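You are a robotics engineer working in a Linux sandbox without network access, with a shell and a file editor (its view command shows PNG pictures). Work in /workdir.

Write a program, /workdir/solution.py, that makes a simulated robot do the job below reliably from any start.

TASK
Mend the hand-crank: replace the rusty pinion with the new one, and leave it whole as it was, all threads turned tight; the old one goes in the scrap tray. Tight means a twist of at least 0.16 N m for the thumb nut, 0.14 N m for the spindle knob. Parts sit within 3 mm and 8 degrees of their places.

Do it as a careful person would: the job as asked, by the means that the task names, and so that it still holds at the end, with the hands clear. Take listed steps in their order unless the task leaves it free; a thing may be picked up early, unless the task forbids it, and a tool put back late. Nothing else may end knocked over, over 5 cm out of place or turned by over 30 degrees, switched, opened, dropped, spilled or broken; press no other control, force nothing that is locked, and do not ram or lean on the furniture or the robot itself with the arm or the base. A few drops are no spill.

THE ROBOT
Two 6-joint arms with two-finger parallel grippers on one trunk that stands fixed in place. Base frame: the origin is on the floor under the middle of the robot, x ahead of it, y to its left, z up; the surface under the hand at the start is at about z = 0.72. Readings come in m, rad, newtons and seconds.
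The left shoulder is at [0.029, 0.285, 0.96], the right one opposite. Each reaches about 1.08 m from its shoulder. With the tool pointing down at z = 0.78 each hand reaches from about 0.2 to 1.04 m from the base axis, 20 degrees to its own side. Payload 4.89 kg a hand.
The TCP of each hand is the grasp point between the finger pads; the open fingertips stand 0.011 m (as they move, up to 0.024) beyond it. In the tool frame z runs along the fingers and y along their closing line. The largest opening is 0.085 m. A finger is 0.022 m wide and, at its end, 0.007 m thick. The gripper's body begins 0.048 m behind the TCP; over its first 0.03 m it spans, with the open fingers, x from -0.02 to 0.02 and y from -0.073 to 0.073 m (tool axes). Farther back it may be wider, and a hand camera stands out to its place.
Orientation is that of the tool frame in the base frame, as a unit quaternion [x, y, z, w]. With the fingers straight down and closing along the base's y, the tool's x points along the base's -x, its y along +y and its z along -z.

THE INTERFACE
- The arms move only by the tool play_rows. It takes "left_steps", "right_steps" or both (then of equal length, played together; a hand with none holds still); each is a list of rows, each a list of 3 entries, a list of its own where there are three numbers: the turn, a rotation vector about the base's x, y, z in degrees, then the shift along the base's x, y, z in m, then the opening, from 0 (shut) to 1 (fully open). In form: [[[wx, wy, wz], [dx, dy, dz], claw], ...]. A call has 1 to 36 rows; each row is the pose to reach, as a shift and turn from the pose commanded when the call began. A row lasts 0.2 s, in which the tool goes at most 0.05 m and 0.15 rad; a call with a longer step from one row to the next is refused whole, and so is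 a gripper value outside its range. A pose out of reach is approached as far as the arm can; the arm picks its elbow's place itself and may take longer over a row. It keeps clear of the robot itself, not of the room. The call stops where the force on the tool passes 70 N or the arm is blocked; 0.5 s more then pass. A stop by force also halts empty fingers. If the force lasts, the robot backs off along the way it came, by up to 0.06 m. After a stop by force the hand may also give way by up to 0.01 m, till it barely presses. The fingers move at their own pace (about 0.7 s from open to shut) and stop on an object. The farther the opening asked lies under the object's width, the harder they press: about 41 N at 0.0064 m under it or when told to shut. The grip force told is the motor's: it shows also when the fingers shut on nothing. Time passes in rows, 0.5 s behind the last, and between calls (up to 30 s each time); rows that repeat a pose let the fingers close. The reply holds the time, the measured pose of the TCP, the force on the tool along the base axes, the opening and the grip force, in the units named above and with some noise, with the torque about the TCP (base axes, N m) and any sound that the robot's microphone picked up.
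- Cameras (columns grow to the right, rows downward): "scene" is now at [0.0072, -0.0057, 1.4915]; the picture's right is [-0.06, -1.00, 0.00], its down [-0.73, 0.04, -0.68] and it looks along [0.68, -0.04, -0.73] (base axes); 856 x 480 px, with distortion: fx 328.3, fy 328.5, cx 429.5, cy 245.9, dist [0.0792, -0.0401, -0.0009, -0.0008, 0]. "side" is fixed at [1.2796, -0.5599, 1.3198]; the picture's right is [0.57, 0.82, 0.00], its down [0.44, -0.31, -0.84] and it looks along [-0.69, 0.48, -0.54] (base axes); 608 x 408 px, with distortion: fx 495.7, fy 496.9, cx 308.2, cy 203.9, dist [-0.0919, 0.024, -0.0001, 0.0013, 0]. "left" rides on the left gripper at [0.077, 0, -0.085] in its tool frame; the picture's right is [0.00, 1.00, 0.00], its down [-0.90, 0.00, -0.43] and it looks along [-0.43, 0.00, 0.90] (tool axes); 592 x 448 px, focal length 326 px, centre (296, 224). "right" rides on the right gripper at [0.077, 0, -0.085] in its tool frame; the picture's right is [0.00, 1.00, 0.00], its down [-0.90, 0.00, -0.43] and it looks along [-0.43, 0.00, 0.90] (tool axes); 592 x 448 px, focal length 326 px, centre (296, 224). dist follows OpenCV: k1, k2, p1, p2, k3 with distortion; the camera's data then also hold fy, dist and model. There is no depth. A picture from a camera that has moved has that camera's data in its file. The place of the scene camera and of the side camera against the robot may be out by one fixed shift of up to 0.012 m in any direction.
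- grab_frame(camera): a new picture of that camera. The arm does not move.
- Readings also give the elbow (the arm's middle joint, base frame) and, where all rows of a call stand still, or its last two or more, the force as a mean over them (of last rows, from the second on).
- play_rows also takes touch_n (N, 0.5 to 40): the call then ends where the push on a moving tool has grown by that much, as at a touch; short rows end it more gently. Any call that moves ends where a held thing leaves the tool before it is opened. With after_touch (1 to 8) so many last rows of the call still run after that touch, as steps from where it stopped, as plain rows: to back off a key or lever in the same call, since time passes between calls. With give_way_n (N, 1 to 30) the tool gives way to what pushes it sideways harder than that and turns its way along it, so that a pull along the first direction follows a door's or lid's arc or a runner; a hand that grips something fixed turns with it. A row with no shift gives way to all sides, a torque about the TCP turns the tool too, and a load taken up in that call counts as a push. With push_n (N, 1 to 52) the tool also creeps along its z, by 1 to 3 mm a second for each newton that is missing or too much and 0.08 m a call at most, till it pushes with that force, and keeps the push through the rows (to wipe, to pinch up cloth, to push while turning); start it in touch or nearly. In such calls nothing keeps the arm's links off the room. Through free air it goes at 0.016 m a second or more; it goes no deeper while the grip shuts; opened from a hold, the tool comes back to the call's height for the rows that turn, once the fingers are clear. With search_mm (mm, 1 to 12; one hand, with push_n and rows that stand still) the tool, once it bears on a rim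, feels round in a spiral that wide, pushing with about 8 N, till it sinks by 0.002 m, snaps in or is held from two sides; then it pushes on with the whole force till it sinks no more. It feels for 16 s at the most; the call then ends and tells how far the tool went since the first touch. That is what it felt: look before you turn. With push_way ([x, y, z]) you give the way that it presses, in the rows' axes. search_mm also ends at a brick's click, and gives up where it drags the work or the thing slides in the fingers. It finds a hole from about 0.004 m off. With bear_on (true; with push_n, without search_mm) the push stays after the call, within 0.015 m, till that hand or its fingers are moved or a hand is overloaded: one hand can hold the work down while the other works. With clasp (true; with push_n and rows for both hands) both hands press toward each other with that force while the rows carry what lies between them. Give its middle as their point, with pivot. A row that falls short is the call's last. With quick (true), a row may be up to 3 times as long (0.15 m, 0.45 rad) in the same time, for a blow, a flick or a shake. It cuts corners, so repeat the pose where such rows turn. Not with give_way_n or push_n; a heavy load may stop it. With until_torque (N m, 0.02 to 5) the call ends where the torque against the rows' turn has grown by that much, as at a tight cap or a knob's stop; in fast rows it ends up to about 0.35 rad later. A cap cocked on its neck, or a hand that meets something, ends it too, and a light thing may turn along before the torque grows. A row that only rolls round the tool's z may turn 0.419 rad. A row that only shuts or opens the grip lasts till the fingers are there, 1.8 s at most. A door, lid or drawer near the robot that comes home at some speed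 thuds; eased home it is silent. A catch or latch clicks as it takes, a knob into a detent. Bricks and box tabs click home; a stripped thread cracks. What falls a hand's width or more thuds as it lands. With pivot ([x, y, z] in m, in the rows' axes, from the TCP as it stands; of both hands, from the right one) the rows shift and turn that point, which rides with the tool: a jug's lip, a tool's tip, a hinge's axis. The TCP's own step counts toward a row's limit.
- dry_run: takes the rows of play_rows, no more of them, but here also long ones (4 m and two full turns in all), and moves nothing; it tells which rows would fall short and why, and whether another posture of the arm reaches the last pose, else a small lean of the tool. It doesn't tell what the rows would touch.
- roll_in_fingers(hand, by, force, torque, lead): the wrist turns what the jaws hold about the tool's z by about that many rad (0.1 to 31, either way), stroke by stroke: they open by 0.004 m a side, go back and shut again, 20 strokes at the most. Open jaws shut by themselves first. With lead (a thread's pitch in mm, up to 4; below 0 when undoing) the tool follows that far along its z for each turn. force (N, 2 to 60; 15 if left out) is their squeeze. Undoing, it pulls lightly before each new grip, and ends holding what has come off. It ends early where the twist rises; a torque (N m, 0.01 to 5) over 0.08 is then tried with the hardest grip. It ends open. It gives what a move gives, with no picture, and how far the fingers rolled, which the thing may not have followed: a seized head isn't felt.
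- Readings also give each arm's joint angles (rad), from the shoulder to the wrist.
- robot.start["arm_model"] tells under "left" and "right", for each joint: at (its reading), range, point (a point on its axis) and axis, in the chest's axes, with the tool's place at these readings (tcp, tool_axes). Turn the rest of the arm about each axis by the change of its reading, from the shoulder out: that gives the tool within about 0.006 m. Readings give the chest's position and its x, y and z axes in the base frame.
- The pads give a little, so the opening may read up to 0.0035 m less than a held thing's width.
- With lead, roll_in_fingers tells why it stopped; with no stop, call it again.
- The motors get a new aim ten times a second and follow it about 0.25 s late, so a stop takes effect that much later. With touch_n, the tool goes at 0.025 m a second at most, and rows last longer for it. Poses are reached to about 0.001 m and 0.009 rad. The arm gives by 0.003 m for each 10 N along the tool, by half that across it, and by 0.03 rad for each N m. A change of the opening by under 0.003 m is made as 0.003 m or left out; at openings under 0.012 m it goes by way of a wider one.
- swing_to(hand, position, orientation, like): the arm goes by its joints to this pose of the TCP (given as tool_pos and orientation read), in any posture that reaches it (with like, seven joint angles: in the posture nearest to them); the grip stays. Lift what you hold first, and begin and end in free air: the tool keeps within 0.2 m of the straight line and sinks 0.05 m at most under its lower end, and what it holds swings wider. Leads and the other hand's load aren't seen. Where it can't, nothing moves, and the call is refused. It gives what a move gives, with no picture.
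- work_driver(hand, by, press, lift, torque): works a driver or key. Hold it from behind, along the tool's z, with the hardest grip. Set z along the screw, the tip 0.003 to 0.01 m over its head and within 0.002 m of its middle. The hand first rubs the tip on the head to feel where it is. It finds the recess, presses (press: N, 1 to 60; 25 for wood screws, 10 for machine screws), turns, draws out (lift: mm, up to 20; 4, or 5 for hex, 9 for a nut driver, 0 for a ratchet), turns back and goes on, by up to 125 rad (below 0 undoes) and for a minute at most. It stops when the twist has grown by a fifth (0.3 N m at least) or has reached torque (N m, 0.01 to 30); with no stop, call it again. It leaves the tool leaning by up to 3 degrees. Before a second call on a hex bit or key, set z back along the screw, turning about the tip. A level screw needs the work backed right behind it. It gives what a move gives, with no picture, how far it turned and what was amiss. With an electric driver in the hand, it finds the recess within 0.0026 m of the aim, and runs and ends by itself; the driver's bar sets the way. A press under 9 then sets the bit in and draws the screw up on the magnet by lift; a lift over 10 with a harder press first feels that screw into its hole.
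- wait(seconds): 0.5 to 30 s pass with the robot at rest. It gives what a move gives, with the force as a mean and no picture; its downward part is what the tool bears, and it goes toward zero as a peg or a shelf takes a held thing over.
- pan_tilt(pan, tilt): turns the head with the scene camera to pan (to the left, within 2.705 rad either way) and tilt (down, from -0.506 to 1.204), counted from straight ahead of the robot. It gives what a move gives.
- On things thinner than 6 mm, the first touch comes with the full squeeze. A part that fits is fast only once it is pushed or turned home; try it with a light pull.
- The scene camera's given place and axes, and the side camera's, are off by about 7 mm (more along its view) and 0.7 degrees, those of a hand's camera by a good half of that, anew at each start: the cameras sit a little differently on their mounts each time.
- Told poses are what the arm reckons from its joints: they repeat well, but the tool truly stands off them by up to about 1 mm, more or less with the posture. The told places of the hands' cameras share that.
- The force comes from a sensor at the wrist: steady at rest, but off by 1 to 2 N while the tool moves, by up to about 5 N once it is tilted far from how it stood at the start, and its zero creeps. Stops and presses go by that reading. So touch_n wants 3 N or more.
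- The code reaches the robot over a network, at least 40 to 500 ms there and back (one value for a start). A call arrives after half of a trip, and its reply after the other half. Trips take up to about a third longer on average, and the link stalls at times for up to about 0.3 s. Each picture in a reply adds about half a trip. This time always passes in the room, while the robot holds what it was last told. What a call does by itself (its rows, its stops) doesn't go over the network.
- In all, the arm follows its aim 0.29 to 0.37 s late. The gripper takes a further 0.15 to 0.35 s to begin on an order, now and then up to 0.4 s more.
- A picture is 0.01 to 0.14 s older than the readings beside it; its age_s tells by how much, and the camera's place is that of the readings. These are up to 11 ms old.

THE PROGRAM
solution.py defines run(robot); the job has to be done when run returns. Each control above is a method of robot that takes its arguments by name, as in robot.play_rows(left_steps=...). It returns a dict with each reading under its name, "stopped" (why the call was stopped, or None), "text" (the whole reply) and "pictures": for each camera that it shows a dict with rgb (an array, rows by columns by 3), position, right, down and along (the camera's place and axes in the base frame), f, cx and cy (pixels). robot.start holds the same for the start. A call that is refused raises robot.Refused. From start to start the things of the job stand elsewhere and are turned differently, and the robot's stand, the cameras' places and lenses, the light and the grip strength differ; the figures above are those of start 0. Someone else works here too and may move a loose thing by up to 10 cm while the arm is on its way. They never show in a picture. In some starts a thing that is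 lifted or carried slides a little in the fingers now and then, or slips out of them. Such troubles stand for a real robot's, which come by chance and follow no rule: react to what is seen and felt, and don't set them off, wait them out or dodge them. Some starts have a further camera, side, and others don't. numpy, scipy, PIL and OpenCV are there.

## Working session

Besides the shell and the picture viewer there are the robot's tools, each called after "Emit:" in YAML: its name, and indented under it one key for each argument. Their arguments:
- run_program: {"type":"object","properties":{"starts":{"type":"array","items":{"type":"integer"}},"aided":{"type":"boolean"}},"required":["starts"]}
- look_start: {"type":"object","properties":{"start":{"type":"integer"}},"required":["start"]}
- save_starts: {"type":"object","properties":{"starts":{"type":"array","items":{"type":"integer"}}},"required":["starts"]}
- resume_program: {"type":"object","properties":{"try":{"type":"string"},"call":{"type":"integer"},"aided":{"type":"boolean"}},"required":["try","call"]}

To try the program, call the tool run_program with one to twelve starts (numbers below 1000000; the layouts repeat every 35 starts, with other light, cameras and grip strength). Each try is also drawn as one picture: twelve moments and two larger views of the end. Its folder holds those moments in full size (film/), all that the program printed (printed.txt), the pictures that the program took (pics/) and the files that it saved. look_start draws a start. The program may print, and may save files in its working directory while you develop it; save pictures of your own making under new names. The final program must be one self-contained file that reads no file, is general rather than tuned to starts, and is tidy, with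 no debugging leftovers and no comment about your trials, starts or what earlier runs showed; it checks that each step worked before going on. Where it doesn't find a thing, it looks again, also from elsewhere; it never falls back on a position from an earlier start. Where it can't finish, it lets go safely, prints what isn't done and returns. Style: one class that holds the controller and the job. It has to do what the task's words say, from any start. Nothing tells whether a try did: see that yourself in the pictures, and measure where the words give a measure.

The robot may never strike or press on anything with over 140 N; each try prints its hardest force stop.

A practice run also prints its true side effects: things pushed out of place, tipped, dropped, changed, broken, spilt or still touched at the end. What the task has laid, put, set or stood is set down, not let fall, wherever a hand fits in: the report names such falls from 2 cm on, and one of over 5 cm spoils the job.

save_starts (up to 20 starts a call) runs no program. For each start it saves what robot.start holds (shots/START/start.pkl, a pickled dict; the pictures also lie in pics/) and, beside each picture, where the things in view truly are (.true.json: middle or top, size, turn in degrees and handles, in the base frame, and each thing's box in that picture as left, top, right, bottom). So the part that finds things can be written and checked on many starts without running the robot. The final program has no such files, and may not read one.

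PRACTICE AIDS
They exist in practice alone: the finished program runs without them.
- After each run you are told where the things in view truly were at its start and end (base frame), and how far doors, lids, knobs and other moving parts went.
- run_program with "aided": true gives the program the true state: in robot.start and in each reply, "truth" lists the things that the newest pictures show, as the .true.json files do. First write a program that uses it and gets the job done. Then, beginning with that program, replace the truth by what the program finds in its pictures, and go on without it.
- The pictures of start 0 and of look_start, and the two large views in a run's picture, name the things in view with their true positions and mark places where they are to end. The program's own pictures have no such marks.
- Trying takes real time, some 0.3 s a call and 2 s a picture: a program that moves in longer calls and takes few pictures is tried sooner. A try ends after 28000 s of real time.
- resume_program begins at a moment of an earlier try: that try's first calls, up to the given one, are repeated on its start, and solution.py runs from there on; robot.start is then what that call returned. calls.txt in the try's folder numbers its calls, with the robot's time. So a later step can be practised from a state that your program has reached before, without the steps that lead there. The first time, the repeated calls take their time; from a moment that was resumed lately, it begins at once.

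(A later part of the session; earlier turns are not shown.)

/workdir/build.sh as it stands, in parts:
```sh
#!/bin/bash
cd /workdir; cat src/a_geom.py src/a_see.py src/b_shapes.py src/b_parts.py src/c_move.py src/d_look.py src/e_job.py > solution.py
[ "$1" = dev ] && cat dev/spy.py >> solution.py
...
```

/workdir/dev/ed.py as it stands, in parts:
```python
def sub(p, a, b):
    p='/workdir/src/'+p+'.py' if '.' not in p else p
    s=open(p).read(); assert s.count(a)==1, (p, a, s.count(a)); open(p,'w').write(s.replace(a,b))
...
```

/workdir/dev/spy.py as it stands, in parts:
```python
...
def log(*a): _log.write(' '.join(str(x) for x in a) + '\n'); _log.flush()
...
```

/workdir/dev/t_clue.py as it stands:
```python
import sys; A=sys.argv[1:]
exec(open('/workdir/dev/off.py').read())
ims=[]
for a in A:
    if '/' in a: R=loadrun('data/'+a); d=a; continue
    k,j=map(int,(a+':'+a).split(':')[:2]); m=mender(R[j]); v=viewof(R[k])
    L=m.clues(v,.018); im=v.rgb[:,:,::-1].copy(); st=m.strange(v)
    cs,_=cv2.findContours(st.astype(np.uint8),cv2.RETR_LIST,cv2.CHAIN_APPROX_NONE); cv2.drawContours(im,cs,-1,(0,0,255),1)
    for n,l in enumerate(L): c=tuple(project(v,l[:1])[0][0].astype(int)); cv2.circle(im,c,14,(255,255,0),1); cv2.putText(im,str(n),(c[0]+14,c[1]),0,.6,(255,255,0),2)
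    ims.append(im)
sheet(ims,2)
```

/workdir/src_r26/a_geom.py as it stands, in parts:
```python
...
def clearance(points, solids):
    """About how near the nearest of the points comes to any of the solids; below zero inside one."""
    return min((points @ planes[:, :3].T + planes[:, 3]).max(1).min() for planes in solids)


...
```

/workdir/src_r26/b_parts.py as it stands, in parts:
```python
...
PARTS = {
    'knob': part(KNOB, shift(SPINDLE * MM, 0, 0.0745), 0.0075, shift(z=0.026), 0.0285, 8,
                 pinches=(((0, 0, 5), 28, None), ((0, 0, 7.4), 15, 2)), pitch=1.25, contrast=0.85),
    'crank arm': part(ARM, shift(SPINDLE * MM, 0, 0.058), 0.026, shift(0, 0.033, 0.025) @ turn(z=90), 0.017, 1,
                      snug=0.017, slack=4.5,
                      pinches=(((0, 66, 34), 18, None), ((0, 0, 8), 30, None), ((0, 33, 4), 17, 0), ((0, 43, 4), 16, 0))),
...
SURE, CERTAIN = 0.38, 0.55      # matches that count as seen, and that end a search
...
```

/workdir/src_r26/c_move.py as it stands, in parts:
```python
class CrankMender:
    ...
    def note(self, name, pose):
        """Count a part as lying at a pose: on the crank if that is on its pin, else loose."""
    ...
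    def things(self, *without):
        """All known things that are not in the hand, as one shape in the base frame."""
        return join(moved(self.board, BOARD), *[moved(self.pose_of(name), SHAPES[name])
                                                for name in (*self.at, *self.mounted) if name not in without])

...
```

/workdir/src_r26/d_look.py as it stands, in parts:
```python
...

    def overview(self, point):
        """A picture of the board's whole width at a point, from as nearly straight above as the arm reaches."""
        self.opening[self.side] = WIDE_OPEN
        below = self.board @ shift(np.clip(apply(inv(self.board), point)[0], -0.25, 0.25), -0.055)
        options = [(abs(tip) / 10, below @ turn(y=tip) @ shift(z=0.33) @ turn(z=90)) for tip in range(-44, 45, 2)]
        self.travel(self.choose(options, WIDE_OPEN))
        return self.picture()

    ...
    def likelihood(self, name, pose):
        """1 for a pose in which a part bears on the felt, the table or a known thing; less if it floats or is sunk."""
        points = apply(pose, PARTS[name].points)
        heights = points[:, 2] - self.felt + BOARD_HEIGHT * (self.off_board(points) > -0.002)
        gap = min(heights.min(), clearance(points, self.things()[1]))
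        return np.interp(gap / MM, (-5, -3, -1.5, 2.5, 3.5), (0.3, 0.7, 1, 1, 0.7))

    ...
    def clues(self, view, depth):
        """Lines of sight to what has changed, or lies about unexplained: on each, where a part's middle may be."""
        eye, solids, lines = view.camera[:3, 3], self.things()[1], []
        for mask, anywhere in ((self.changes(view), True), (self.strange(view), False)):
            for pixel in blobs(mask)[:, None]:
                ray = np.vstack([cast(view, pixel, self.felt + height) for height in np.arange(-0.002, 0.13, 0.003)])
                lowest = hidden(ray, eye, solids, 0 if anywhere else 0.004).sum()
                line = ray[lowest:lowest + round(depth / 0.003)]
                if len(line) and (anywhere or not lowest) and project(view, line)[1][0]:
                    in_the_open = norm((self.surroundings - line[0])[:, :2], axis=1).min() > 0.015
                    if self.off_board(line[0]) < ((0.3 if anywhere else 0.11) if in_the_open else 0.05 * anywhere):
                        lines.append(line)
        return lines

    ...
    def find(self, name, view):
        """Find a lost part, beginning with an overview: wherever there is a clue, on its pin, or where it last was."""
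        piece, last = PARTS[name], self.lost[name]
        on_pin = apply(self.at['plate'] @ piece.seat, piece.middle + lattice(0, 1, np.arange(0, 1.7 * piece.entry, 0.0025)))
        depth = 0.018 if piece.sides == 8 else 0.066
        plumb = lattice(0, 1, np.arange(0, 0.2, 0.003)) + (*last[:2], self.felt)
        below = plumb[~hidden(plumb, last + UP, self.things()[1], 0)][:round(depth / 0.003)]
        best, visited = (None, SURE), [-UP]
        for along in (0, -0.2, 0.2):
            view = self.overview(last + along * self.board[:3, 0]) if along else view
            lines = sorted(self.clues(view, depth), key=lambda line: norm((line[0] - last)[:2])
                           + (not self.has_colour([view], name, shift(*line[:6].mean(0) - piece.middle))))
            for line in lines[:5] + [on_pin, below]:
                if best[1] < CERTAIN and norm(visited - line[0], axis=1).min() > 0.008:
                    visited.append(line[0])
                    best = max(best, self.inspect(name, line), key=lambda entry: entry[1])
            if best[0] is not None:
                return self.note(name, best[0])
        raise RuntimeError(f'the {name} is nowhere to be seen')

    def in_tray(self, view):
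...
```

```bash
cd /workdir && sed -n 327,425p data/r26/54/log.txt | grep -v "travel<\|locate spot" | cut -c1-150 | head -50; cat dev/off.py | head -60
```

```text
  t921 w1866 rise<_drop (778.9 86.5 846.7 y142.1 t0.2) F[0.4, 1.1, 0.7] g28.8/0 
  t922 w1867 set_gap<release (778.9 86.5 846.7 y142.1 t0.2) F[0.5, 1.0, 0.7] g40.7/0 
  t924 w1869 release<let_go (778.6 86.5 891.7 y142.1 t0.2) F[-0.1, 0.5, 0.6] g40.7/0 
  t926 w1871 set_gap<release (778.5 86.5 891.5 y142.1 t0.2) F[0.1, 0.5, 0.7] g85.3/0 
STEP take_off rear nut
   PIC 55 overview knob[-11.6   2.4  -1. ] dy-0 tilt0; LOST rear nut [0.747, 0.086, 0.733] tilt180; LOST rear nut [0.818, 0.0, 0.778] tilt0
   PIC 56 look_round plate[-0.8  2.7 -0.3] dy0 tilt0; knob[-11.6   2.4  -1. ] dy-0 tilt0; front nut[ 0.3  2.1 -0.1] dy0 tilt0; cover[-0.8  2.7  0.2] d
   PIC 57 look_round plate[-0.8  2.7 -0.3] dy0 tilt0; knob[-11.6   2.4  -1. ] dy-0 tilt0; front nut[ 0.3  2.1 -0.1] dy0 tilt0; cover[-0.8  2.7  0.2] d
   PIC 58 look_round plate[-0.8  2.7 -0.3] dy0 tilt0; knob[-11.6   2.4  -1. ] dy-0 tilt0; front nut[ 0.3  2.1 -0.1] dy0 tilt0; cover[-0.8  2.7  0.2] d
    locate inspect NUT (746.9 86.0 725.0 y-9.4 t2.8) q=0.89 0.1s
    locate inspect NUT (747.3 85.5 739.5 y3.5 t179.0) q=0.76 0.2s
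    locate inspect NUT (752.3 92.7 731.8 y-132.4 t73.9) q=0.58 1.1s
    locate inspect NUT (747.0 86.0 725.0 y-1.2 t2.6) q=0.89 0.9s
   PIC 59 look_round plate[-0.8  2.7 -0.3] dy0 tilt0; knob[-11.6   2.4  -1. ] dy-0 tilt0; front nut[ 0.3  2.1 -0.1] dy0 tilt0; cover[-0.8  2.7  0.2] d
   PIC 60 look_round plate[-0.8  2.7 -0.3] dy0 tilt0; knob[-11.6   2.4  -1. ] dy-0 tilt0; front nut[ 0.3  2.1 -0.1] dy0 tilt0; cover[-0.8  2.7  0.2] d
   PIC 61 look_round plate[-0.8  2.7 -0.3] dy0 tilt0; knob[-11.6   2.4  -1. ] dy-0 tilt0; front nut[ 0.3  2.1 -0.1] dy0 tilt0; cover[-0.8  2.7  0.2] d
    locate inspect NUT (637.2 368.3 715.4 y7.0 t2.3) q=0.21 0.1s
    locate inspect NUT (643.9 364.7 735.4 y31.4 t145.9) q=0.19 0.2s
    locate inspect NUT (622.4 369.2 723.2 y2.4 t88.5) q=0.30 1.1s
    locate inspect NUT (645.4 370.2 724.1 y0.2 t67.2) q=0.25 1.0s
   PIC 62 look_round plate[-0.8  2.7 -0.3] dy0 tilt0; knob[-11.6   2.4  -1. ] dy-0 tilt0; front nut[ 0.3  2.1 -0.1] dy0 tilt0; cover[-0.8  2.7  0.2] d
   PIC 63 look_round plate[-0.8  2.7 -0.3] dy0 tilt0; knob[-11.6   2.4  -1. ] dy-0 tilt0; front nut[ 0.3  2.1 -0.1] dy0 tilt0; cover[-0.8  2.7  0.2] d
   PIC 64 look_round plate[-0.8  2.7 -0.3] dy0 tilt0; knob[-11.6   2.4  -1. ] dy-0 tilt0; front nut[ 0.3  2.1 -0.1] dy0 tilt0; cover[-0.8  2.7  0.2] d
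    locate inspect NUT (721.8 94.3 729.7 y9.3 t4.0) q=0.39 0.1s
    locate inspect NUT (722.9 94.6 744.6 y-147.6 t176.0) q=0.20 0.2s
    locate inspect NUT (719.0 82.2 731.5 y65.0 t86.9) q=0.33 1.1s
    locate inspect NUT (721.9 94.3 729.7 y3.5 t4.1) q=0.40 1.0s
   PIC 65 look_round plate[-0.8  2.7 -0.3] dy0 tilt0; knob[-11.6   2.4  -1. ] dy-0 tilt0; front nut[ 0.3  2.1 -0.1] dy0 tilt0; cover[-0.8  2.7  0.2] d
   PIC 66 look_round plate[-0.8  2.7 -0.3] dy0 tilt0; knob[-11.6   2.4  -1. ] dy-0 tilt0; front nut[ 0.3  2.1 -0.1] dy0 tilt0; cover[-0.8  2.7  0.2] d
   PIC 67 look_round plate[-0.8  2.7 -0.3] dy0 tilt0; knob[-11.6   2.4  -1. ] dy-0 tilt0; front nut[ 0.3  2.1 -0.1] dy0 tilt0; cover[-0.8  2.7  0.2] d
    locate inspect NUT (840.3 131.0 793.3 y7.7 t18.1) q=0.17 0.1s
    locate inspect NUT (837.5 129.2 805.1 y139.2 t164.5) q=0.16 0.2s
    locate inspect NUT (826.9 133.8 777.6 y-1.5 t98.7) q=0.26 1.1s
    locate inspect NUT (828.2 136.5 772.0 y-7.3 t42.3) q=0.20 0.9s
   PIC 68 look_round plate[-0.8  2.7 -0.3] dy0 tilt0; knob[-11.6   2.4  -1. ] dy-0 tilt0; front nut[ 0.3  2.1 -0.1] dy0 tilt0; cover[-0.8  2.7  0.2] d
   PIC 69 look_round plate[-0.8  2.7 -0.3] dy0 tilt0; knob[-11.6   2.4  -1. ] dy-0 tilt0; front nut[ 0.3  2.1 -0.1] dy0 tilt0; cover[-0.8  2.7  0.2] d
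   PIC 70 look_round plate[-0.8  2.7 -0.3] dy0 tilt0; knob[-11.6   2.4  -1. ] dy-0 tilt0; front nut[ 0.3  2.1 -0.1] dy0 tilt0; cover[-0.8  2.7  0.2] d
    locate inspect NUT (791.8 91.5 742.1 y1.8 t24.7) q=0.16 0.1s
    locate inspect NUT (789.8 91.0 759.8 y176.7 t165.4) q=0.16 0.2s
    locate inspect NUT (765.4 85.2 741.4 y-2.3 t87.4) q=0.23 1.1s
    locate inspect NUT (792.7 85.7 744.3 y2.9 t46.9) q=0.18 1.0s
   PIC 71 overview plate[-0.8  2.7 -0.3] dy0 tilt0; knob[-11.6   2.4  -1. ] dy-0 tilt0; front nut[ 0.3  2.1 -0.1] dy0 tilt0; cover[-0.8  2.7  0.2] dy0
   PIC 72 overview plate[-0.8  2.7 -0.3] dy0 tilt0; knob[-11.6   2.4  -1. ] dy-0 tilt0; front nut[ 0.3  2.1 -0.1] dy0 tilt0; cover[-0.8  2.7  0.2] dy0
   PIC 73 look_round plate[-0.8  2.7 -0.3] dy0 tilt0; knob[-11.6   2.4  -1. ] dy-0 tilt0; front nut[ 0.3  2.1 -0.1] dy0 tilt0; cover[-0.8  2.7  0.2] d
   PIC 74 look_round plate[-0.8  2.7 -0.3] dy0 tilt0; knob[-11.6   2.4  -1. ] dy-0 tilt0; front nut[ 0.3  2.1 -0.1] dy0 tilt0; cover[-0.8  2.7  0.2] d
   PIC 75 look_round plate[-0.8  2.7 -0.3] dy0 tilt0; knob[-11.6   2.4  -1. ] dy-0 tilt0; front nut[ 0.3  2.1 -0.1] dy0 tilt0; cover[-0.8  2.7  0.2] d
    locate inspect NUT (634.1 -303.2 726.4 y9.0 t7.3) q=0.17 0.1s
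    locate inspect NUT (632.1 -305.0 731.2 y29.6 t138.8) q=0.16 0.2s
    locate inspect NUT (619.2 -309.9 721.4 y0.3 t69.4) q=0.32 1.1s
    locate inspect NUT (632.6 -307.9 720.4 y0.8 t44.8) q=0.23 1.0s
# offline harness: the real class on recorded pictures
exec(open('/workdir/dev/lib.py').read())
exec(''.join(open(f'/workdir/src/{f}.py').read() for f in ('c_move','d_look','e_job')))
def mender(r):
    m=object.__new__(CrankMender); m.lost={}; m.before=None; m.lookout={}; m.trouble=None; m.leaflet=(0,.19); m.surroundings=-UP[None]; vars(m).update(pickle.loads(pickle.dumps(r['vars']))); return m
def true(r,n): return [t for t in r['truth'] if t['name']==n and 'centre' in t]
```

```bash
cd /workdir && for s in 39 42 50 52; do echo == $s; grep -n "TROUBLE\|STEP" data/r26/$s/log.txt | cut -c1-70 | awk '{k=$0; sub(/^[0-9]+:/,"",k); if(k!=p) printf "%s | ", $0; p=k}'; echo; done
```

```text
== 39
1:STEP prepare | 111:STEP _drop knob | 134:STEP take_off knob | 240:TROUBLE the knob may not be standing yet | 266:STEP take_off crank arm | 291:STEP _drop rear nut | 319:STEP take_off rear nut | 416:TROUBLE the rear nut is nowhere to be seen | 918:STEP _drop knob | 943:STEP take_off knob | 1095:TROUBLE the knob is nowhere to be seen | 1168:TROUBLE the knob is not between the fingers | 1244:TROUBLE the knob is nowhere to be seen | 1316:TROUBLE the knob is not between the fingers | 
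== 42
1:STEP prepare | 68:STEP _drop knob | 94:STEP take_off knob | 204:TROUBLE the knob is nowhere to be seen | 300:TROUBLE the knob is not between the fingers | 365:TROUBLE the knob is nowhere to be seen | 657:TROUBLE the knob is not between the fingers | 661:STEP take_off crank arm | 687:STEP _drop rear nut | 714:STEP take_off rear nut | 758:TROUBLE the rear nut may not be standing yet | 787:STEP _drop rear nut | 812:STEP take_off rear nut | 852:TROUBLE the rear nut may not be standing yet | 928:STEP _drop rear nut | 952:STEP take_off rear nut | 994:TROUBLE the rear nut may not be standing yet | 1069:STEP _drop new pinion | 1093:STEP take_off new pinion | 1119:STEP _drop rear nut | 1143:STEP take_off rear nut | 1184:TROUBLE the rear nut may not be standing yet | 
== 50
1:STEP prepare | 70:STEP _drop knob | 94:STEP take_off knob | 197:TROUBLE the knob is not between the fingers | 248:TROUBLE the knob is nowhere to be seen | 353:TROUBLE the knob is not between the fingers | 433:TROUBLE the knob had to be raked out first | 481:TROUBLE the knob is nowhere to be seen | 572:STEP take_off crank arm | 597:STEP _drop rear nut | 624:STEP take_off rear nut | 685:TROUBLE the rear nut is nowhere to be seen | 797:TROUBLE the rear nut may not be standing yet | 838:STEP _drop rear nut | 864:STEP take_off rear nut | 907:STEP _drop rear nut | 931:STEP take_off rear nut | 964:TROUBLE the rear nut cannot be got at | 1034:STEP _drop new pinion | 1058:STEP take_off new pinion | 1172:TROUBLE the new pinion is nowhere to be seen | 
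== 52
1:STEP prepare | 68:STEP _drop knob | 93:STEP take_off knob | 135:TROUBLE the knob may not be standing yet | 165:STEP take_off crank arm | 190:STEP _drop rear nut | 218:STEP take_off rear nut | 244:STEP _drop rear nut | 269:STEP take_off rear nut | 311:TROUBLE the rear nut may not be standing yet | 337:STEP _drop knob | 362:STEP take_off knob | 460:TROUBLE the knob may not be standing yet | 508:STEP _drop rear nut | 534:STEP take_off rear nut | 560:STEP _drop new pinion | 599:STEP take_off new pinion | 642:TROUBLE the new pinion may not be standing yet | 748:STEP _drop rear nut | 773:STEP take_off rear nut | 872:TROUBLE the rear nut is nowhere to be seen | 998:STEP _drop rear nut | 1024:STEP take_off rear nut | 1068:STEP _drop knob | 1078:TROUBLE the knob is not where it was | 1141:STEP take_off knob | 1223:TROUBLE the knob is nowhere to be seen | 
```

```bash
cd /workdir && cat > sq.sh <<'E'
#!/bin/bash
# sq.sh dir a b : search log, compact
sed -n "$2,$3p" data/$1/log.txt | grep "inspect\|TROUBLE\|PIC\|hold\|feel" | sed -E 's/ +PIC ([0-9]+) ([a-z_]+).*LOST ([a-z ]+\[[^]]*\] tilt[0-9]+).*/P\1 \2 \3/; s/ +PIC ([0-9]+) ([a-z_]+).*/P\1 \2/; s/ +locate inspect [A-Z]+ //; s/ [0-9.]+s$//; s/ w[0-9]+ / /; s/stopped in row.*/TOUCH/; s/look_round/L/; s/ y[-0-9.]+ / /' | awk '/^P/{k=$0; sub(/^P[0-9]+ /,"",k); if(k==p && lp){next}; p=k; lp=1; printf "\n%s ",$0; next} {lp=0; printf "%s ",$0}'; echo
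E
chmod +x sq.sh; ./sq.sh r26/39 319 416; ./sq.sh r26/39 943 1168; ./sq.sh r26/52 1141 1223
```

```text
P58 overview rear nut [0.814, -0.101, 0.778] tilt0 
P59 L rear nut [0.814, -0.101, 0.778] tilt0 (839.8 22.6 792.4 t19.3) q=0.28 (836.1 24.1 807.6 t162.9) q=0.26 (832.6 24.7 800.2 t93.7) q=0.30 (840.8 22.4 791.8 t24.0) q=0.29 
P62 L rear nut [0.814, -0.101, 0.778] tilt0 (1008.7 -327.7 726.9 t8.1) q=0.09 (1006.6 -328.0 741.7 t146.2) q=0.07 (998.8 -345.7 739.9 t96.8) q=0.21 (1009.2 -330.7 728.0 t64.5) q=0.12 
P65 L rear nut [0.814, -0.101, 0.778] tilt0 (805.5 8.5 734.2 t13.2) q=0.09 (799.5 7.3 757.5 t169.0) q=0.08 (795.7 1.9 749.8 t110.1) q=0.10 (803.1 5.4 739.5 t31.2) q=0.10 
P68 overview rear nut [0.814, -0.101, 0.778] tilt0 
P70 L rear nut [0.814, -0.101, 0.778] tilt0 (764.2 21.7 718.9 t10.2) q=0.15 (762.4 24.6 732.8 t153.4) q=0.13 (741.5 21.6 732.2 t109.3) q=0.18 (751.3 12.8 736.2 t61.2) q=0.18 
P73 L rear nut [0.814, -0.101, 0.778] tilt0 (753.8 -30.9 728.4 t13.5) q=0.12 (752.5 -35.0 735.5 t156.4) q=0.13 (746.9 -36.3 723.9 t74.9) q=0.23 (745.9 -27.1 733.4 t61.5) q=0.20 
P76 L rear nut [0.814, -0.101, 0.778] tilt0 (716.2 -333.9 716.5 t4.7) q=0.24 (717.0 -334.3 729.0 t170.5) q=0.17 (702.6 -332.9 729.2 t95.1) q=0.35 (715.7 -333.4 716.8 t7.1) q=0.23 TROUBLE the rear nut is nowhere to be seen 

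P193 overview knob [0.717, -0.044, 0.727] tilt0 
P194 L knob [0.717, -0.044, 0.727] tilt0 (813.1 -101.3 771.5 t3.4) q=0.48 (813.9 -102.8 789.3 t155.7) q=0.33 (814.6 -94.5 798.0 t108.3) q=0.35 (818.6 -101.2 771.9 t22.5) q=0.40 
P197 L knob [0.717, -0.044, 0.727] tilt0 (764.7 -98.5 725.1 t16.0) q=0.15 (765.7 -99.9 739.1 t147.5) q=0.11 (749.9 -100.3 744.4 t89.6) q=0.26 (764.9 -96.8 726.1 t28.6) q=0.16 
P200 L knob [0.717, -0.044, 0.727] tilt0 (858.2 -115.8 727.6 t20.7) q=0.06 (858.8 -119.4 739.9 t163.6) q=0.22 (847.5 -128.5 752.3 t87.2) q=0.20 (858.9 -117.3 726.5 t11.5) q=0.12 
P203 L knob [0.717, -0.044, 0.727] tilt0 (867.6 -54.9 728.1 t17.2) q=0.15 (867.3 -67.7 743.6 t162.6) q=0.14 (859.3 -64.5 755.1 t118.0) q=0.14 (869.5 -54.5 734.4 t52.0) q=0.19 
P206 L knob [0.717, -0.044, 0.727] tilt0 (848.2 -39.3 766.4 t6.6) q=0.33 (852.6 -29.9 777.4 t159.8) q=0.31 (855.0 -34.7 786.0 t109.8) q=0.41 (854.6 -29.3 763.9 t24.4) q=0.41 
P209 L knob [0.717, -0.044, 0.727] tilt0 (832.7 -28.8 802.2 t3.9) q=0.34 (826.5 -4.1 811.9 t150.8) q=0.44 (829.8 0.0 814.1 t106.3) q=0.42 (819.0 -22.0 798.7 t20.6) q=0.41 
P212 L knob [0.717, -0.044, 0.727] tilt0 (811.7 -85.3 740.5 t26.1) q=0.08 (807.3 -83.5 754.6 t139.0) q=0.11 (812.3 -84.6 749.6 t81.9) q=0.05 (814.7 -86.4 746.8 t38.4) q=0.07 
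P215 overview knob [0.717, -0.044, 0.727] tilt0 
P217 L knob [0.717, -0.044, 0.727] tilt0 (759.8 25.1 712.9 t10.2) q=0.17 (760.0 19.3 739.2 t175.3) q=0.14 (737.5 5.5 746.9 t85.6) q=0.30 (758.6 19.5 712.7 t11.9) q=0.18 
P220 L knob [0.717, -0.044, 0.727] tilt0 (717.1 -332.6 720.1 t5.9) q=0.18 (718.5 -329.2 731.6 t162.9) q=0.17 (706.8 -332.0 731.1 t96.7) q=0.42 (716.0 -335.0 719.8 t48.0) q=0.30 
P223 L knob [0.717, -0.044, 0.727] tilt0 (1010.1 -337.4 728.3 t19.5) q=0.08 (1009.0 -329.8 739.2 t165.5) q=0.09 (986.7 -349.6 739.6 t83.5) q=0.32 (979.7 -340.4 724.9 t60.1) q=0.16 TROUBLE the knob is nowhere to be seen 
P226 overview knob [0.717, -0.044, 0.727] tilt0 
P227 L knob [0.717, -0.044, 0.727] tilt0 (798.6 -314.3 724.4 t13.2) q=0.03 (793.1 -289.5 749.7 t175.7) q=0.05 (790.1 -285.5 742.5 t89.4) q=0.07 (791.5 -326.4 735.4 t58.0) q=0.08 
P230 L knob [0.717, -0.044, 0.727] tilt0 (1009.9 -338.6 727.9 t12.6) q=0.08 (1007.6 -341.9 739.5 t169.2) q=0.09 (992.5 -344.3 750.6 t99.2) q=0.32 (978.3 -351.2 725.2 t60.3) q=0.24 
P233 L knob [0.717, -0.044, 0.727] tilt0 (832.4 -29.2 802.1 t3.6) q=0.37 (826.2 -4.0 812.2 t151.7) q=0.42 (829.4 0.2 813.7 t105.7) q=0.41 (818.6 -21.5 798.5 t20.4) q=0.40 
P236 L knob [0.717, -0.044, 0.727] tilt0 (811.2 -83.8 743.8 t19.1) q=0.07 (808.0 -84.7 753.4 t131.6) q=0.12 (809.8 -93.8 754.0 t104.8) q=0.07 (811.5 -89.8 746.5 t40.1) q=0.13 
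P239 overview rear nut [0.814, -0.101, 0.778] tilt0   t2259 feel<reach_for (810.5 -19.0 822.8 t20.3) F[-1.5, 0.9, 2.8] g40.8/0    t2263 set_gap<hold (812.1 -23.3 824.7 t20.6) F[4.9, -6.9, 3.8] g8.5/42  TROUBLE the knob is not between the fingers 

P181 overview knob [0.698, -0.084, 0.779] tilt0 
P182 L knob [0.698, -0.084, 0.779] tilt0 (698.5 -65.5 742.0 t4.8) q=0.04 (696.3 -69.7 762.8 t175.9) q=0.18 (678.1 -68.7 738.1 t91.1) q=0.13 (700.3 -95.3 744.6 t20.9) q=0.19 
P185 L knob [0.698, -0.084, 0.779] tilt0 (905.4 -91.3 727.0 t6.2) q=0.03 (887.6 -84.1 752.2 t172.7) q=0.04 (896.4 -94.7 737.0 t85.6) q=0.06 (900.4 -92.5 739.5 t48.3) q=0.05 
P188 L knob [0.698, -0.084, 0.779] tilt0 (455.6 -170.2 720.2 t10.8) q=0.17 (455.3 -171.5 728.1 t160.6) q=0.23 (444.8 -170.0 727.6 t98.6) q=0.25 (453.0 -172.6 718.3 t46.9) q=0.23 
P191 L knob [0.698, -0.084, 0.779] tilt0 (733.0 -67.0 804.1 t10.7) q=0.32 (728.9 -67.2 814.1 t158.9) q=0.35 (745.5 -45.8 813.4 t107.1) q=0.35 (733.8 -66.3 797.2 t19.8) q=0.36 
P194 overview knob [0.698, -0.084, 0.779] tilt0 
P196 L knob [0.698, -0.084, 0.779] tilt0 (1121.4 -179.4 717.4 t12.4) q=0.18 (1141.2 -174.5 738.1 t151.9) q=0.16 (1134.0 -179.7 718.4 t71.6) q=0.27 (1129.9 -175.3 716.0 t33.3) q=0.25 TROUBLE the knob is nowhere to be seen 
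```

```bash
cd /workdir && cat dev/lib.py | head -40; python3 dev/t_clue.py r26/39 58 193 r26/52 181 r26/39 215
```

```text
import sys; sys.path.insert(0,'/workdir')
from types import SimpleNamespace
for f in('a_geom','a_see','b_shapes','b_parts'): exec(open(f'/workdir/src/{f}.py').read())
import json,glob,pickle,time,truth
def handof(st,side):
    p=shift(*st[side+'_tool_pos']); p[:3,:3]=Rotation.from_quat(st[side+'_orientation']).as_matrix(); return p@turn(y=180)
def readshot(f):
    c=json.load(open(f[:-4]+'.json')); c['rgb']=cv2.imread(f)[:,:,::-1].copy(); return c
def draw(v,items,scale=1,crop=None,text=None):
    im=cv2.resize(v.rgb[:,:,::-1],None,fx=scale,fy=scale,interpolation=cv2.INTER_CUBIC); al=[]
    for sh,p in items:
        P,D,w=facing_edges(v,sh,p); uv,ok=project(v,P); al.append(uv[ok])
        for q,ww in zip(uv[ok],w[ok]): cv2.circle(im,tuple(np.round(((q+0.5)*scale-0.5)*8).astype(int)),5 if scale<2 else 8,(255,255,0) if ww>0.35 else (255,0,255),-1,cv2.LINE_AA,3)
    if crop and sum(map(len,al)):
        al=np.vstack(al); c=(al.min(0)+al.max(0))/2*scale; r=int(((al.max(0)-al.min(0)).max()/2+10)*scale)
        im=cv2.resize(cv2.getRectSubPix(im,(2*r,2*r),tuple(c)),(crop,crop),interpolation=cv2.INTER_AREA)
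    elif crop: im=cv2.resize(im,(crop,crop))
    if text: cv2.putText(im,text,(4,16),0,0.5,(0,255,255),1,cv2.LINE_AA)
    return im
def sheet(ims,cols,out='/workdir/m0.png'):
    ims=list(ims)+[ims[0]*0]*(-len(ims)%cols); cv2.imwrite(out,np.vstack([np.hstack(ims[i:i+cols]) for i in range(0,len(ims),cols)]))
def loadrun(d):
    """views (with the mount the program used) + spy records of a run folder"""
    recs=pickle.load(open(d+'/shots.pkl','rb')); files=[f for f in sorted(glob.glob(d+'/pics/*.png'),key=lambda f:int(f.split('/')[-1].split('_')[0])) if '/000_' not in f][-len(recs):]
    for r,f in zip(recs,files): r['file']=f; r['vars']=pickle.loads(r['vars'])
    return recs
def viewof(r):
    v=make_view(readshot(r['file']),np.eye(4),moved(r['hand'],fingers(r['gap']))[1]); v.told=v.camera.copy(); v.camera=r['cam'].copy(); return v
def ps(p): return '(%.1f %.1f %.1f y%.1f t%.1f)' % (*(p[:3, 3] * 1000), yaw_of(p), tilt_of(p))
```

View /workdir/m0.png

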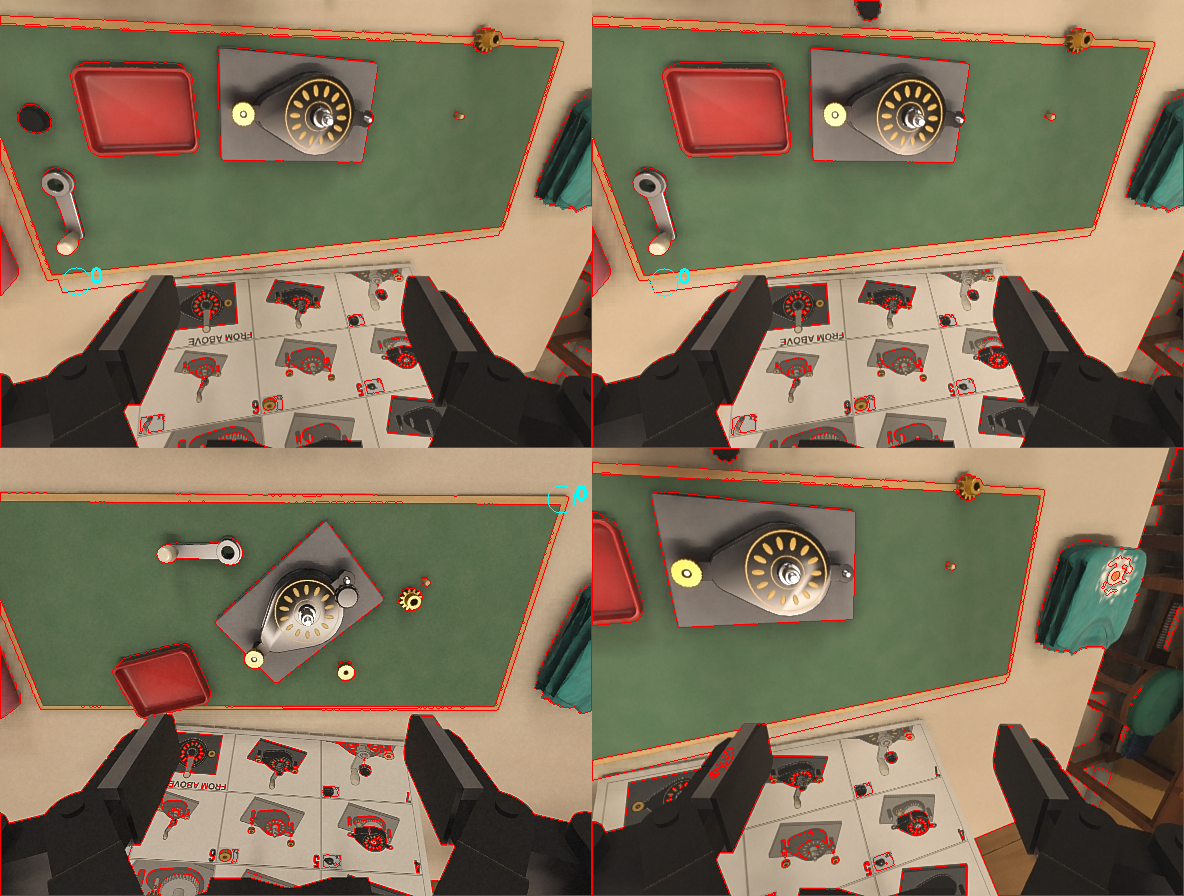

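```bash
cd /workdir && ./sq.sh r26/42 94 365 | cut -c1-330 | grep -v "^P[0-9]* L.*q=0.[012]. .*q=0.[012]. .*q=0.[012]. .*q=0.[012]. $"; echo; ./sq.sh r26/50 94 481 | cut -c1-330 | grep -v "^P[0-9]* L.*q=0.[012]. .*q=0.[012]. .*q=0.[012]. .*q=0.[012]. $"
```

```text
P19 overview knob [0.672, 0.034, 0.727] tilt180 
P20 L knob [0.672, 0.034, 0.727] tilt180 (663.1 -122.9 770.2 t8.1) q=0.51 (665.4 -123.2 786.3 t156.3) q=0.44 (664.5 -122.0 785.4 t109.5) q=0.33 (664.5 -129.2 773.4 t35.9) q=0.40 
P23 L knob [0.672, 0.034, 0.727] tilt180 (719.2 -97.7 803.3 t8.0) q=0.27 (714.4 -100.8 816.9 t168.7) q=0.31 (705.7 -82.3 792.2 t94.5) q=0.40 (716.0 -101.7 808.3 t54.9) q=0.36 
P26 L knob [0.672, 0.034, 0.727] tilt180 (721.9 -107.2 801.0 t8.2) q=0.36 (721.5 -107.1 811.6 t168.4) q=0.45 (717.5 -104.1 813.8 t118.7) q=0.43 (727.7 -112.3 802.1 t50.7) q=0.42 
P29 L knob [0.672, 0.034, 0.727] tilt180 (744.1 -98.8 769.5 t17.4) q=0.33 (747.2 -107.5 793.4 t174.0) q=0.22 (744.3 -107.2 786.3 t97.1) q=0.35 (747.7 -95.6 761.2 t17.2) q=0.43 
P32 L knob [0.672, 0.034, 0.727] tilt180 (799.9 -76.5 770.1 t1.2) q=0.09 (800.1 -77.3 786.3 t158.3) q=0.34 (800.5 -83.2 793.2 t114.1) q=0.31 (805.3 -74.6 770.6 t25.4) q=0.40 
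P38 overview knob [0.672, 0.034, 0.727] tilt180 
P39 L knob [0.672, 0.034, 0.727] tilt180 (435.9 -261.0 722.2 t4.6) q=0.17 (436.0 -262.0 728.1 t167.5) q=0.23 (423.9 -260.2 728.4 t96.9) q=0.37 (434.2 -265.3 713.5 t43.1) q=0.23 
P42 overview knob [0.672, 0.034, 0.727] tilt180 
P43 L knob [0.672, 0.034, 0.727] tilt180 (1102.0 -276.0 716.7 t14.4) q=0.17 (1111.0 -271.6 728.3 t162.0) q=0.17 (1114.4 -276.7 718.1 t73.4) q=0.27 (1114.1 -277.4 716.9 t57.7) q=0.29 TROUBLE the knob is nowhere to be seen 
P46 overview knob [0.672, 0.034, 0.727] tilt180 
P47 L knob [0.672, 0.034, 0.727] tilt180 (665.3 -122.0 769.9 t0.7) q=0.16 (665.3 -122.8 785.7 t157.4) q=0.46 (665.3 -122.6 784.1 t125.2) q=0.37 (669.7 -121.4 770.9 t22.1) q=0.41 
P50 L knob [0.672, 0.034, 0.727] tilt180 (694.8 -81.9 801.6 t9.0) q=0.21 (711.7 -93.6 820.2 t174.2) q=0.24 (718.8 -76.5 789.8 t85.1) q=0.45 (702.4 -86.0 790.3 t37.7) q=0.24 
P53 L knob [0.672, 0.034, 0.727] tilt180 (722.0 -107.5 801.5 t8.3) q=0.36 (721.3 -106.1 815.3 t149.6) q=0.36 (711.3 -112.9 805.3 t74.9) q=0.45 (724.5 -112.2 808.4 t49.8) q=0.42 
P56 L knob [0.672, 0.034, 0.727] tilt180 (743.8 -97.1 762.2 t12.9) q=0.43 (744.9 -93.0 778.0 t147.5) q=0.39 (749.9 -114.7 788.4 t109.9) q=0.40 (743.7 -97.7 762.2 t14.4) q=0.45 
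P59 L knob [0.672, 0.034, 0.727] tilt180 (799.4 -76.5 770.1 t2.2) q=0.32 (799.4 -77.3 786.0 t156.3) q=0.32 (802.6 -82.6 796.4 t110.8) q=0.35 (805.3 -74.1 771.0 t27.6) q=0.40 
P65 overview   t673 feel<reach_for (743.6 -109.4 802.5 t10.1) F[0.6, 0.1, -0.3] g40.4/0    t677 set_gap<hold (744.5 -112.5 802.9 t10.2) F[2.7, -3.8, 0.0] g0.0/22  TROUBLE the knob is not between the fingers 
P66 overview knob [0.672, 0.034, 0.727] tilt180 
P67 L knob [0.672, 0.034, 0.727] tilt180 (435.7 -264.7 722.9 t14.4) q=0.16 (437.8 -257.4 737.6 t165.3) q=0.19 (423.9 -260.9 729.3 t96.2) q=0.34 (434.2 -265.3 713.6 t43.6) q=0.23 
P70 L knob [0.672, 0.034, 0.727] tilt180 (714.4 -104.6 801.6 t11.0) q=0.36 (722.1 -106.5 811.1 t168.8) q=0.44 (716.9 -104.4 807.3 t105.7) q=0.46 (724.9 -110.6 806.9 t50.3) q=0.46 
P73 L knob [0.672, 0.034, 0.727] tilt180 (742.7 -95.6 762.4 t23.7) q=0.45 (745.4 -97.5 777.7 t159.6) q=0.39 (741.5 -116.2 773.9 t116.0) q=0.39 (743.0 -96.2 763.7 t13.5) q=0.46 
P76 overview knob [0.672, 0.034, 0.727] tilt180 
P78 L knob [0.672, 0.034, 0.727] tilt180 (1101.4 -275.6 716.8 t12.6) q=0.17 (1102.7 -269.9 731.7 t160.2) q=0.22 (1114.8 -277.5 717.1 t71.7) q=0.28 (1114.0 -277.5 716.9 t58.5) q=0.30 TROUBLE the knob is nowhere to be seen 


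P19 overview knob [0.773, 0.244, 0.727] tilt180 
P26 L knob [0.773, 0.244, 0.727] tilt180 (783.2 152.4 801.1 t9.8) q=0.32 (782.9 153.3 813.2 t163.7) q=0.36 (790.9 150.5 805.8 t75.8) q=0.43 (783.1 158.1 803.0 t30.8) q=0.38 
P29 L knob [0.773, 0.244, 0.727] tilt180 (803.7 135.4 766.9 t12.7) q=0.35 (801.7 139.5 775.6 t152.0) q=0.27 (799.8 128.8 785.8 t109.1) q=0.47 (791.7 128.9 762.1 t23.5) q=0.40 
P32 L knob [0.773, 0.244, 0.727] tilt180 (778.6 205.6 831.0 t14.2) q=0.20 (780.4 211.8 845.7 t150.7) q=0.20 (770.9 198.4 839.9 t113.0) q=0.30 (758.9 195.9 831.2 t57.6) q=0.27 
P38 overview   t514 feel<reach_for (796.4 135.7 799.6 t10.4) F[-0.3, 0.4, 0.1] g40.3/0    t518 set_gap<hold (796.4 133.5 800.6 t9.8) F[1.5, -4.9, 0.5] g0.0/28  TROUBLE the knob is not between the fingers 
P39 overview knob [0.773, 0.244, 0.727] tilt180 
P43 L knob [0.773, 0.244, 0.727] tilt180 (781.9 156.8 795.2 t3.6) q=0.46 (782.7 154.7 813.4 t164.9) q=0.37 (785.9 154.6 809.5 t101.3) q=0.43 (782.7 159.0 803.9 t32.8) q=0.40 
P46 L knob [0.773, 0.244, 0.727] tilt180 (793.9 128.7 763.8 t4.4) q=0.35 (805.1 140.9 783.8 t168.8) q=0.33 (790.6 124.8 784.0 t110.6) q=0.36 (790.2 129.8 761.4 t26.8) q=0.48 
P49 overview knob [0.773, 0.244, 0.727] tilt180 TROUBLE the knob is nowhere to be seen 
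P51 overview knob [0.773, 0.244, 0.727] tilt180 
P52 L knob [0.773, 0.244, 0.727] tilt180 (798.5 134.7 761.1 t13.6) q=0.46 (802.3 139.7 774.6 t148.2) q=0.34 (801.4 129.9 786.6 t108.5) q=0.44 (801.7 136.6 761.8 t30.9) q=0.46 
P55 L knob [0.773, 0.244, 0.727] tilt180 (868.5 166.4 768.4 t7.7) q=0.20 (866.5 167.5 787.1 t154.5) q=0.35 (866.5 160.2 796.0 t106.6) q=0.35 (872.4 165.9 771.6 t31.2) q=0.41 
P67 L knob [0.773, 0.244, 0.727] tilt180 (783.0 157.6 795.9 t1.6) q=0.37 (777.0 157.9 813.2 t175.5) q=0.38 (786.0 154.5 809.4 t100.7) q=0.44 (781.0 155.2 795.6 t10.1) q=0.41 
P70 L knob [0.773, 0.244, 0.727] tilt180 (794.0 128.5 763.7 t4.8) q=0.34 (805.1 140.7 783.6 t168.4) q=0.32 (800.6 129.9 785.6 t110.7) q=0.46 (790.5 130.1 761.2 t25.2) q=0.49 
P73 overview   t812 feel<reach_for (787.7 134.4 807.9 t34.4) F[0.8, -1.6, 1.6] g40.3/0    t816 set_gap<hold (788.4 133.5 808.4 t34.5) F[4.5, -4.8, 2.4] g0.0/28  TROUBLE the knob is not between the fingers 
P74 overview knob [0.773, 0.244, 0.727] tilt180 
P75 L knob [0.773, 0.244, 0.727] tilt180 (780.8 156.5 792.3 t13.3) q=0.47 (780.2 151.8 810.5 t166.1) q=0.39 (779.3 156.0 810.9 t111.1) q=0.36 (781.1 156.7 792.2 t11.4) q=0.48 
P78 L knob [0.773, 0.244, 0.727] tilt180 (784.7 160.7 801.0 t5.8) q=0.32 (783.7 162.3 811.3 t177.7) q=0.38 (798.9 188.7 795.4 t111.1) q=0.31 (781.6 155.7 800.8 t48.7) q=0.35 
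P81 L knob [0.773, 0.244, 0.727] tilt180 (542.3 -72.0 720.3 t15.5) q=0.18 (544.5 -65.5 735.5 t161.2) q=0.18 (542.1 -80.3 727.0 t100.8) q=0.30 (536.8 -70.2 717.0 t50.1) q=0.29 
P84 L knob [0.773, 0.244, 0.727] tilt180 (781.0 156.5 794.7 t3.3) q=0.42 (784.6 162.4 811.8 t152.2) q=0.37 (786.0 154.4 808.4 t100.3) q=0.42 (782.7 158.6 803.1 t33.2) q=0.40 
P87 L knob [0.773, 0.244, 0.727] tilt180 (803.3 135.8 766.2 t10.6) q=0.31 (804.9 140.6 782.9 t165.9) q=0.33 (800.6 130.2 785.3 t111.4) q=0.46 (807.2 150.0 761.1 t28.0) q=0.38 
P90 overview   t969 feel<reach_for (798.4 134.5 821.9 t0.4) F[0.8, 0.7, 0.0] g0.0/31  TROUBLE the knob had to be raked out first 
P91 overview knob [0.773, 0.244, 0.727] tilt180 
P95 L knob [0.773, 0.244, 0.727] tilt180 (784.3 160.1 798.7 t5.8) q=0.33 (783.1 152.2 812.8 t167.0) q=0.37 (786.2 154.5 809.3 t101.2) q=0.42 (782.8 158.9 803.5 t33.4) q=0.39 
P98 L knob [0.773, 0.244, 0.727] tilt180 (806.6 138.9 768.3 t7.0) q=0.30 (807.2 140.0 780.7 t171.6) q=0.26 (809.8 137.5 772.2 t91.3) q=0.37 (805.4 146.2 762.4 t15.2) q=0.51 
P101 overview knob [0.773, 0.244, 0.727] tilt180 TROUBLE the knob is nowhere to be seen 
```

```bash
cd /workdir && python3 dev/t_clue.py r26/42 19 38 r26/50 19 49
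```

```text
(no output)
```

View /workdir/m0.png

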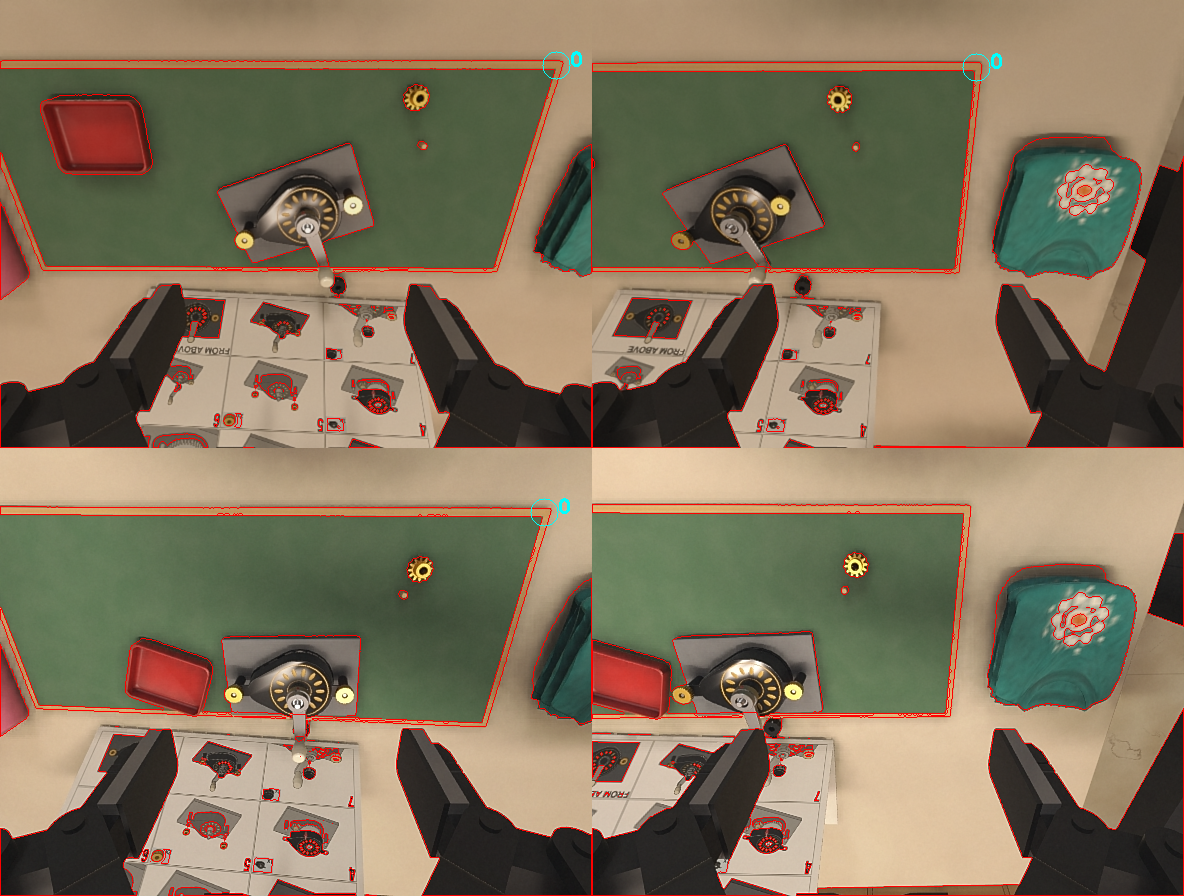

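```bash
cd /workdir && cat dev/ed.py && python3 - <<'E'
exec(open('dev/ed.py').read())
f='src/d_look.py'
sub(f,'''        gap = min(heights.min(), clearance(points, self.things()[1]))
''','''        firm = self.things(*(set(self.at) & set(PARTS)))
        gap = min(heights.min(), clearance(points, firm[1]), max(clearance(points, self.things()[1]), 0))
''')
sub(f,'''((0.3 if anywhere else 0.11) if in_the_open else 0.05 * anywhere)''','''((0.3 if anywhere else 0.2) if in_the_open else 0.05)''')
sub(f,'''    def overview(self, point):''','''    def overview(self, point, nearer=0.0):''')
sub(f,'''-0.25, 0.25), -0.055)''','''-0.25, 0.25), -0.055 - nearer)''')
sub(f,'''        for along in (0, -0.2, 0.2):
            view = self.overview(last + along * self.board[:3, 0]) if along else view
''','''        for along, nearer in ((0, 0), (-0.2, 0), (0.2, 0), (0, 0.15)):
            view = self.overview(last + along * self.board[:3, 0], nearer) if along or nearer else view
''')
sub(f,'''            if best[0] is not None:
                return self.note(name, best[0])
        raise RuntimeError(f'the {name} is nowhere to be seen')
''','''            if best[1] >= CERTAIN:
                break
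        if best[0] is None:
            raise RuntimeError(f'the {name} is nowhere to be seen')
        self.note(name, best[0])
''')
E
python3 dev/t_clue.py r26/42 19 38 r26/50 19 49; for s in 38 57 63; do echo == $s; grep -n "TROUBLE\|STEP" data/r26/$s/log.txt | cut -c1-70 | awk '{k=$0; sub(/^[0-9]+:/,"",k); if(k!=p) printf "%s | ", $0; p=k}'; echo; done
```

```text
def sub(p, a, b):
    p='/workdir/src/'+p+'.py' if '.' not in p else p
    s=open(p).read(); assert s.count(a)==1, (p, a, s.count(a)); open(p,'w').write(s.replace(a,b))
def between(p, a, b, new):
    p='/workdir/src/'+p+'.py' if '.' not in p else p
    s=open(p).read(); i=s.index(a); j=s.index(b,i) if b else len(s); open(p,'w').write(s[:i]+new+s[j:])
== 38
1:STEP prepare | 72:STEP _drop knob | 97:STEP take_off knob | 195:TROUBLE the knob is not where it was | 242:TROUBLE the knob may not be standing yet | 370:TROUBLE the knob is not between the fingers | 396:STEP take_off crank arm | 421:STEP _drop rear nut | 448:STEP take_off rear nut | 484:STEP _drop rear nut | 510:STEP take_off rear nut | 543:TROUBLE the rear nut is not between the fingers | 633:TROUBLE the rear nut cannot be got at | 703:TROUBLE the rear nut may not be standing yet | 732:STEP _drop knob | 757:STEP take_off knob | 783:STEP _drop rear nut | 808:STEP take_off rear nut | 875:TROUBLE the hand has no room or reach there | 916:TROUBLE the rear nut cannot be got at | 1044:TROUBLE the rear nut is not between the fingers | 1145:TROUBLE the rear nut cannot be got at | 
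== 57
1:STEP prepare | 122:STEP _drop knob | 146:STEP take_off knob | 216:TROUBLE the knob cannot be got at | 291:STEP take_off crank arm | 317:STEP _drop rear nut | 345:STEP take_off rear nut | 387:TROUBLE the rear nut may not be standing yet | 456:STEP _drop rear nut | 473:TROUBLE the rear nut has slipped out of the fingers | 522:STEP take_off rear nut | 564:TROUBLE the rear nut may not be standing yet | 675:STEP _drop knob | 700:STEP take_off knob | 765:STEP _drop rear nut | 780:TROUBLE something is in the way of the fingers | 809:STEP take_off rear nut | 889:TROUBLE the rear nut may not be standing yet | 977:STEP _drop new pinion | 996:TROUBLE the new pinion has slipped out of the fingers | 1037:STEP take_off new pinion | 1077:TROUBLE the new pinion may not be standing yet | 
== 63
1:STEP prepare | 68:STEP _drop knob | 94:STEP take_off knob | 166:TROUBLE the knob cannot be got at | 223:TROUBLE the knob may not be standing yet | 293:STEP take_off crank arm | 318:STEP _drop rear nut | 339:TROUBLE the rear nut has slipped out of the fingers | 377:TROUBLE the rear nut may not be standing yet | 443:STEP take_off rear nut | 512:TROUBLE the rear nut cannot be got at | 772:TROUBLE the rear nut may not be standing yet | 819:STEP _drop rear nut | 845:STEP take_off rear nut | 885:STEP _drop knob | 911:STEP take_off knob | 953:TROUBLE the knob may not be standing yet | 
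```

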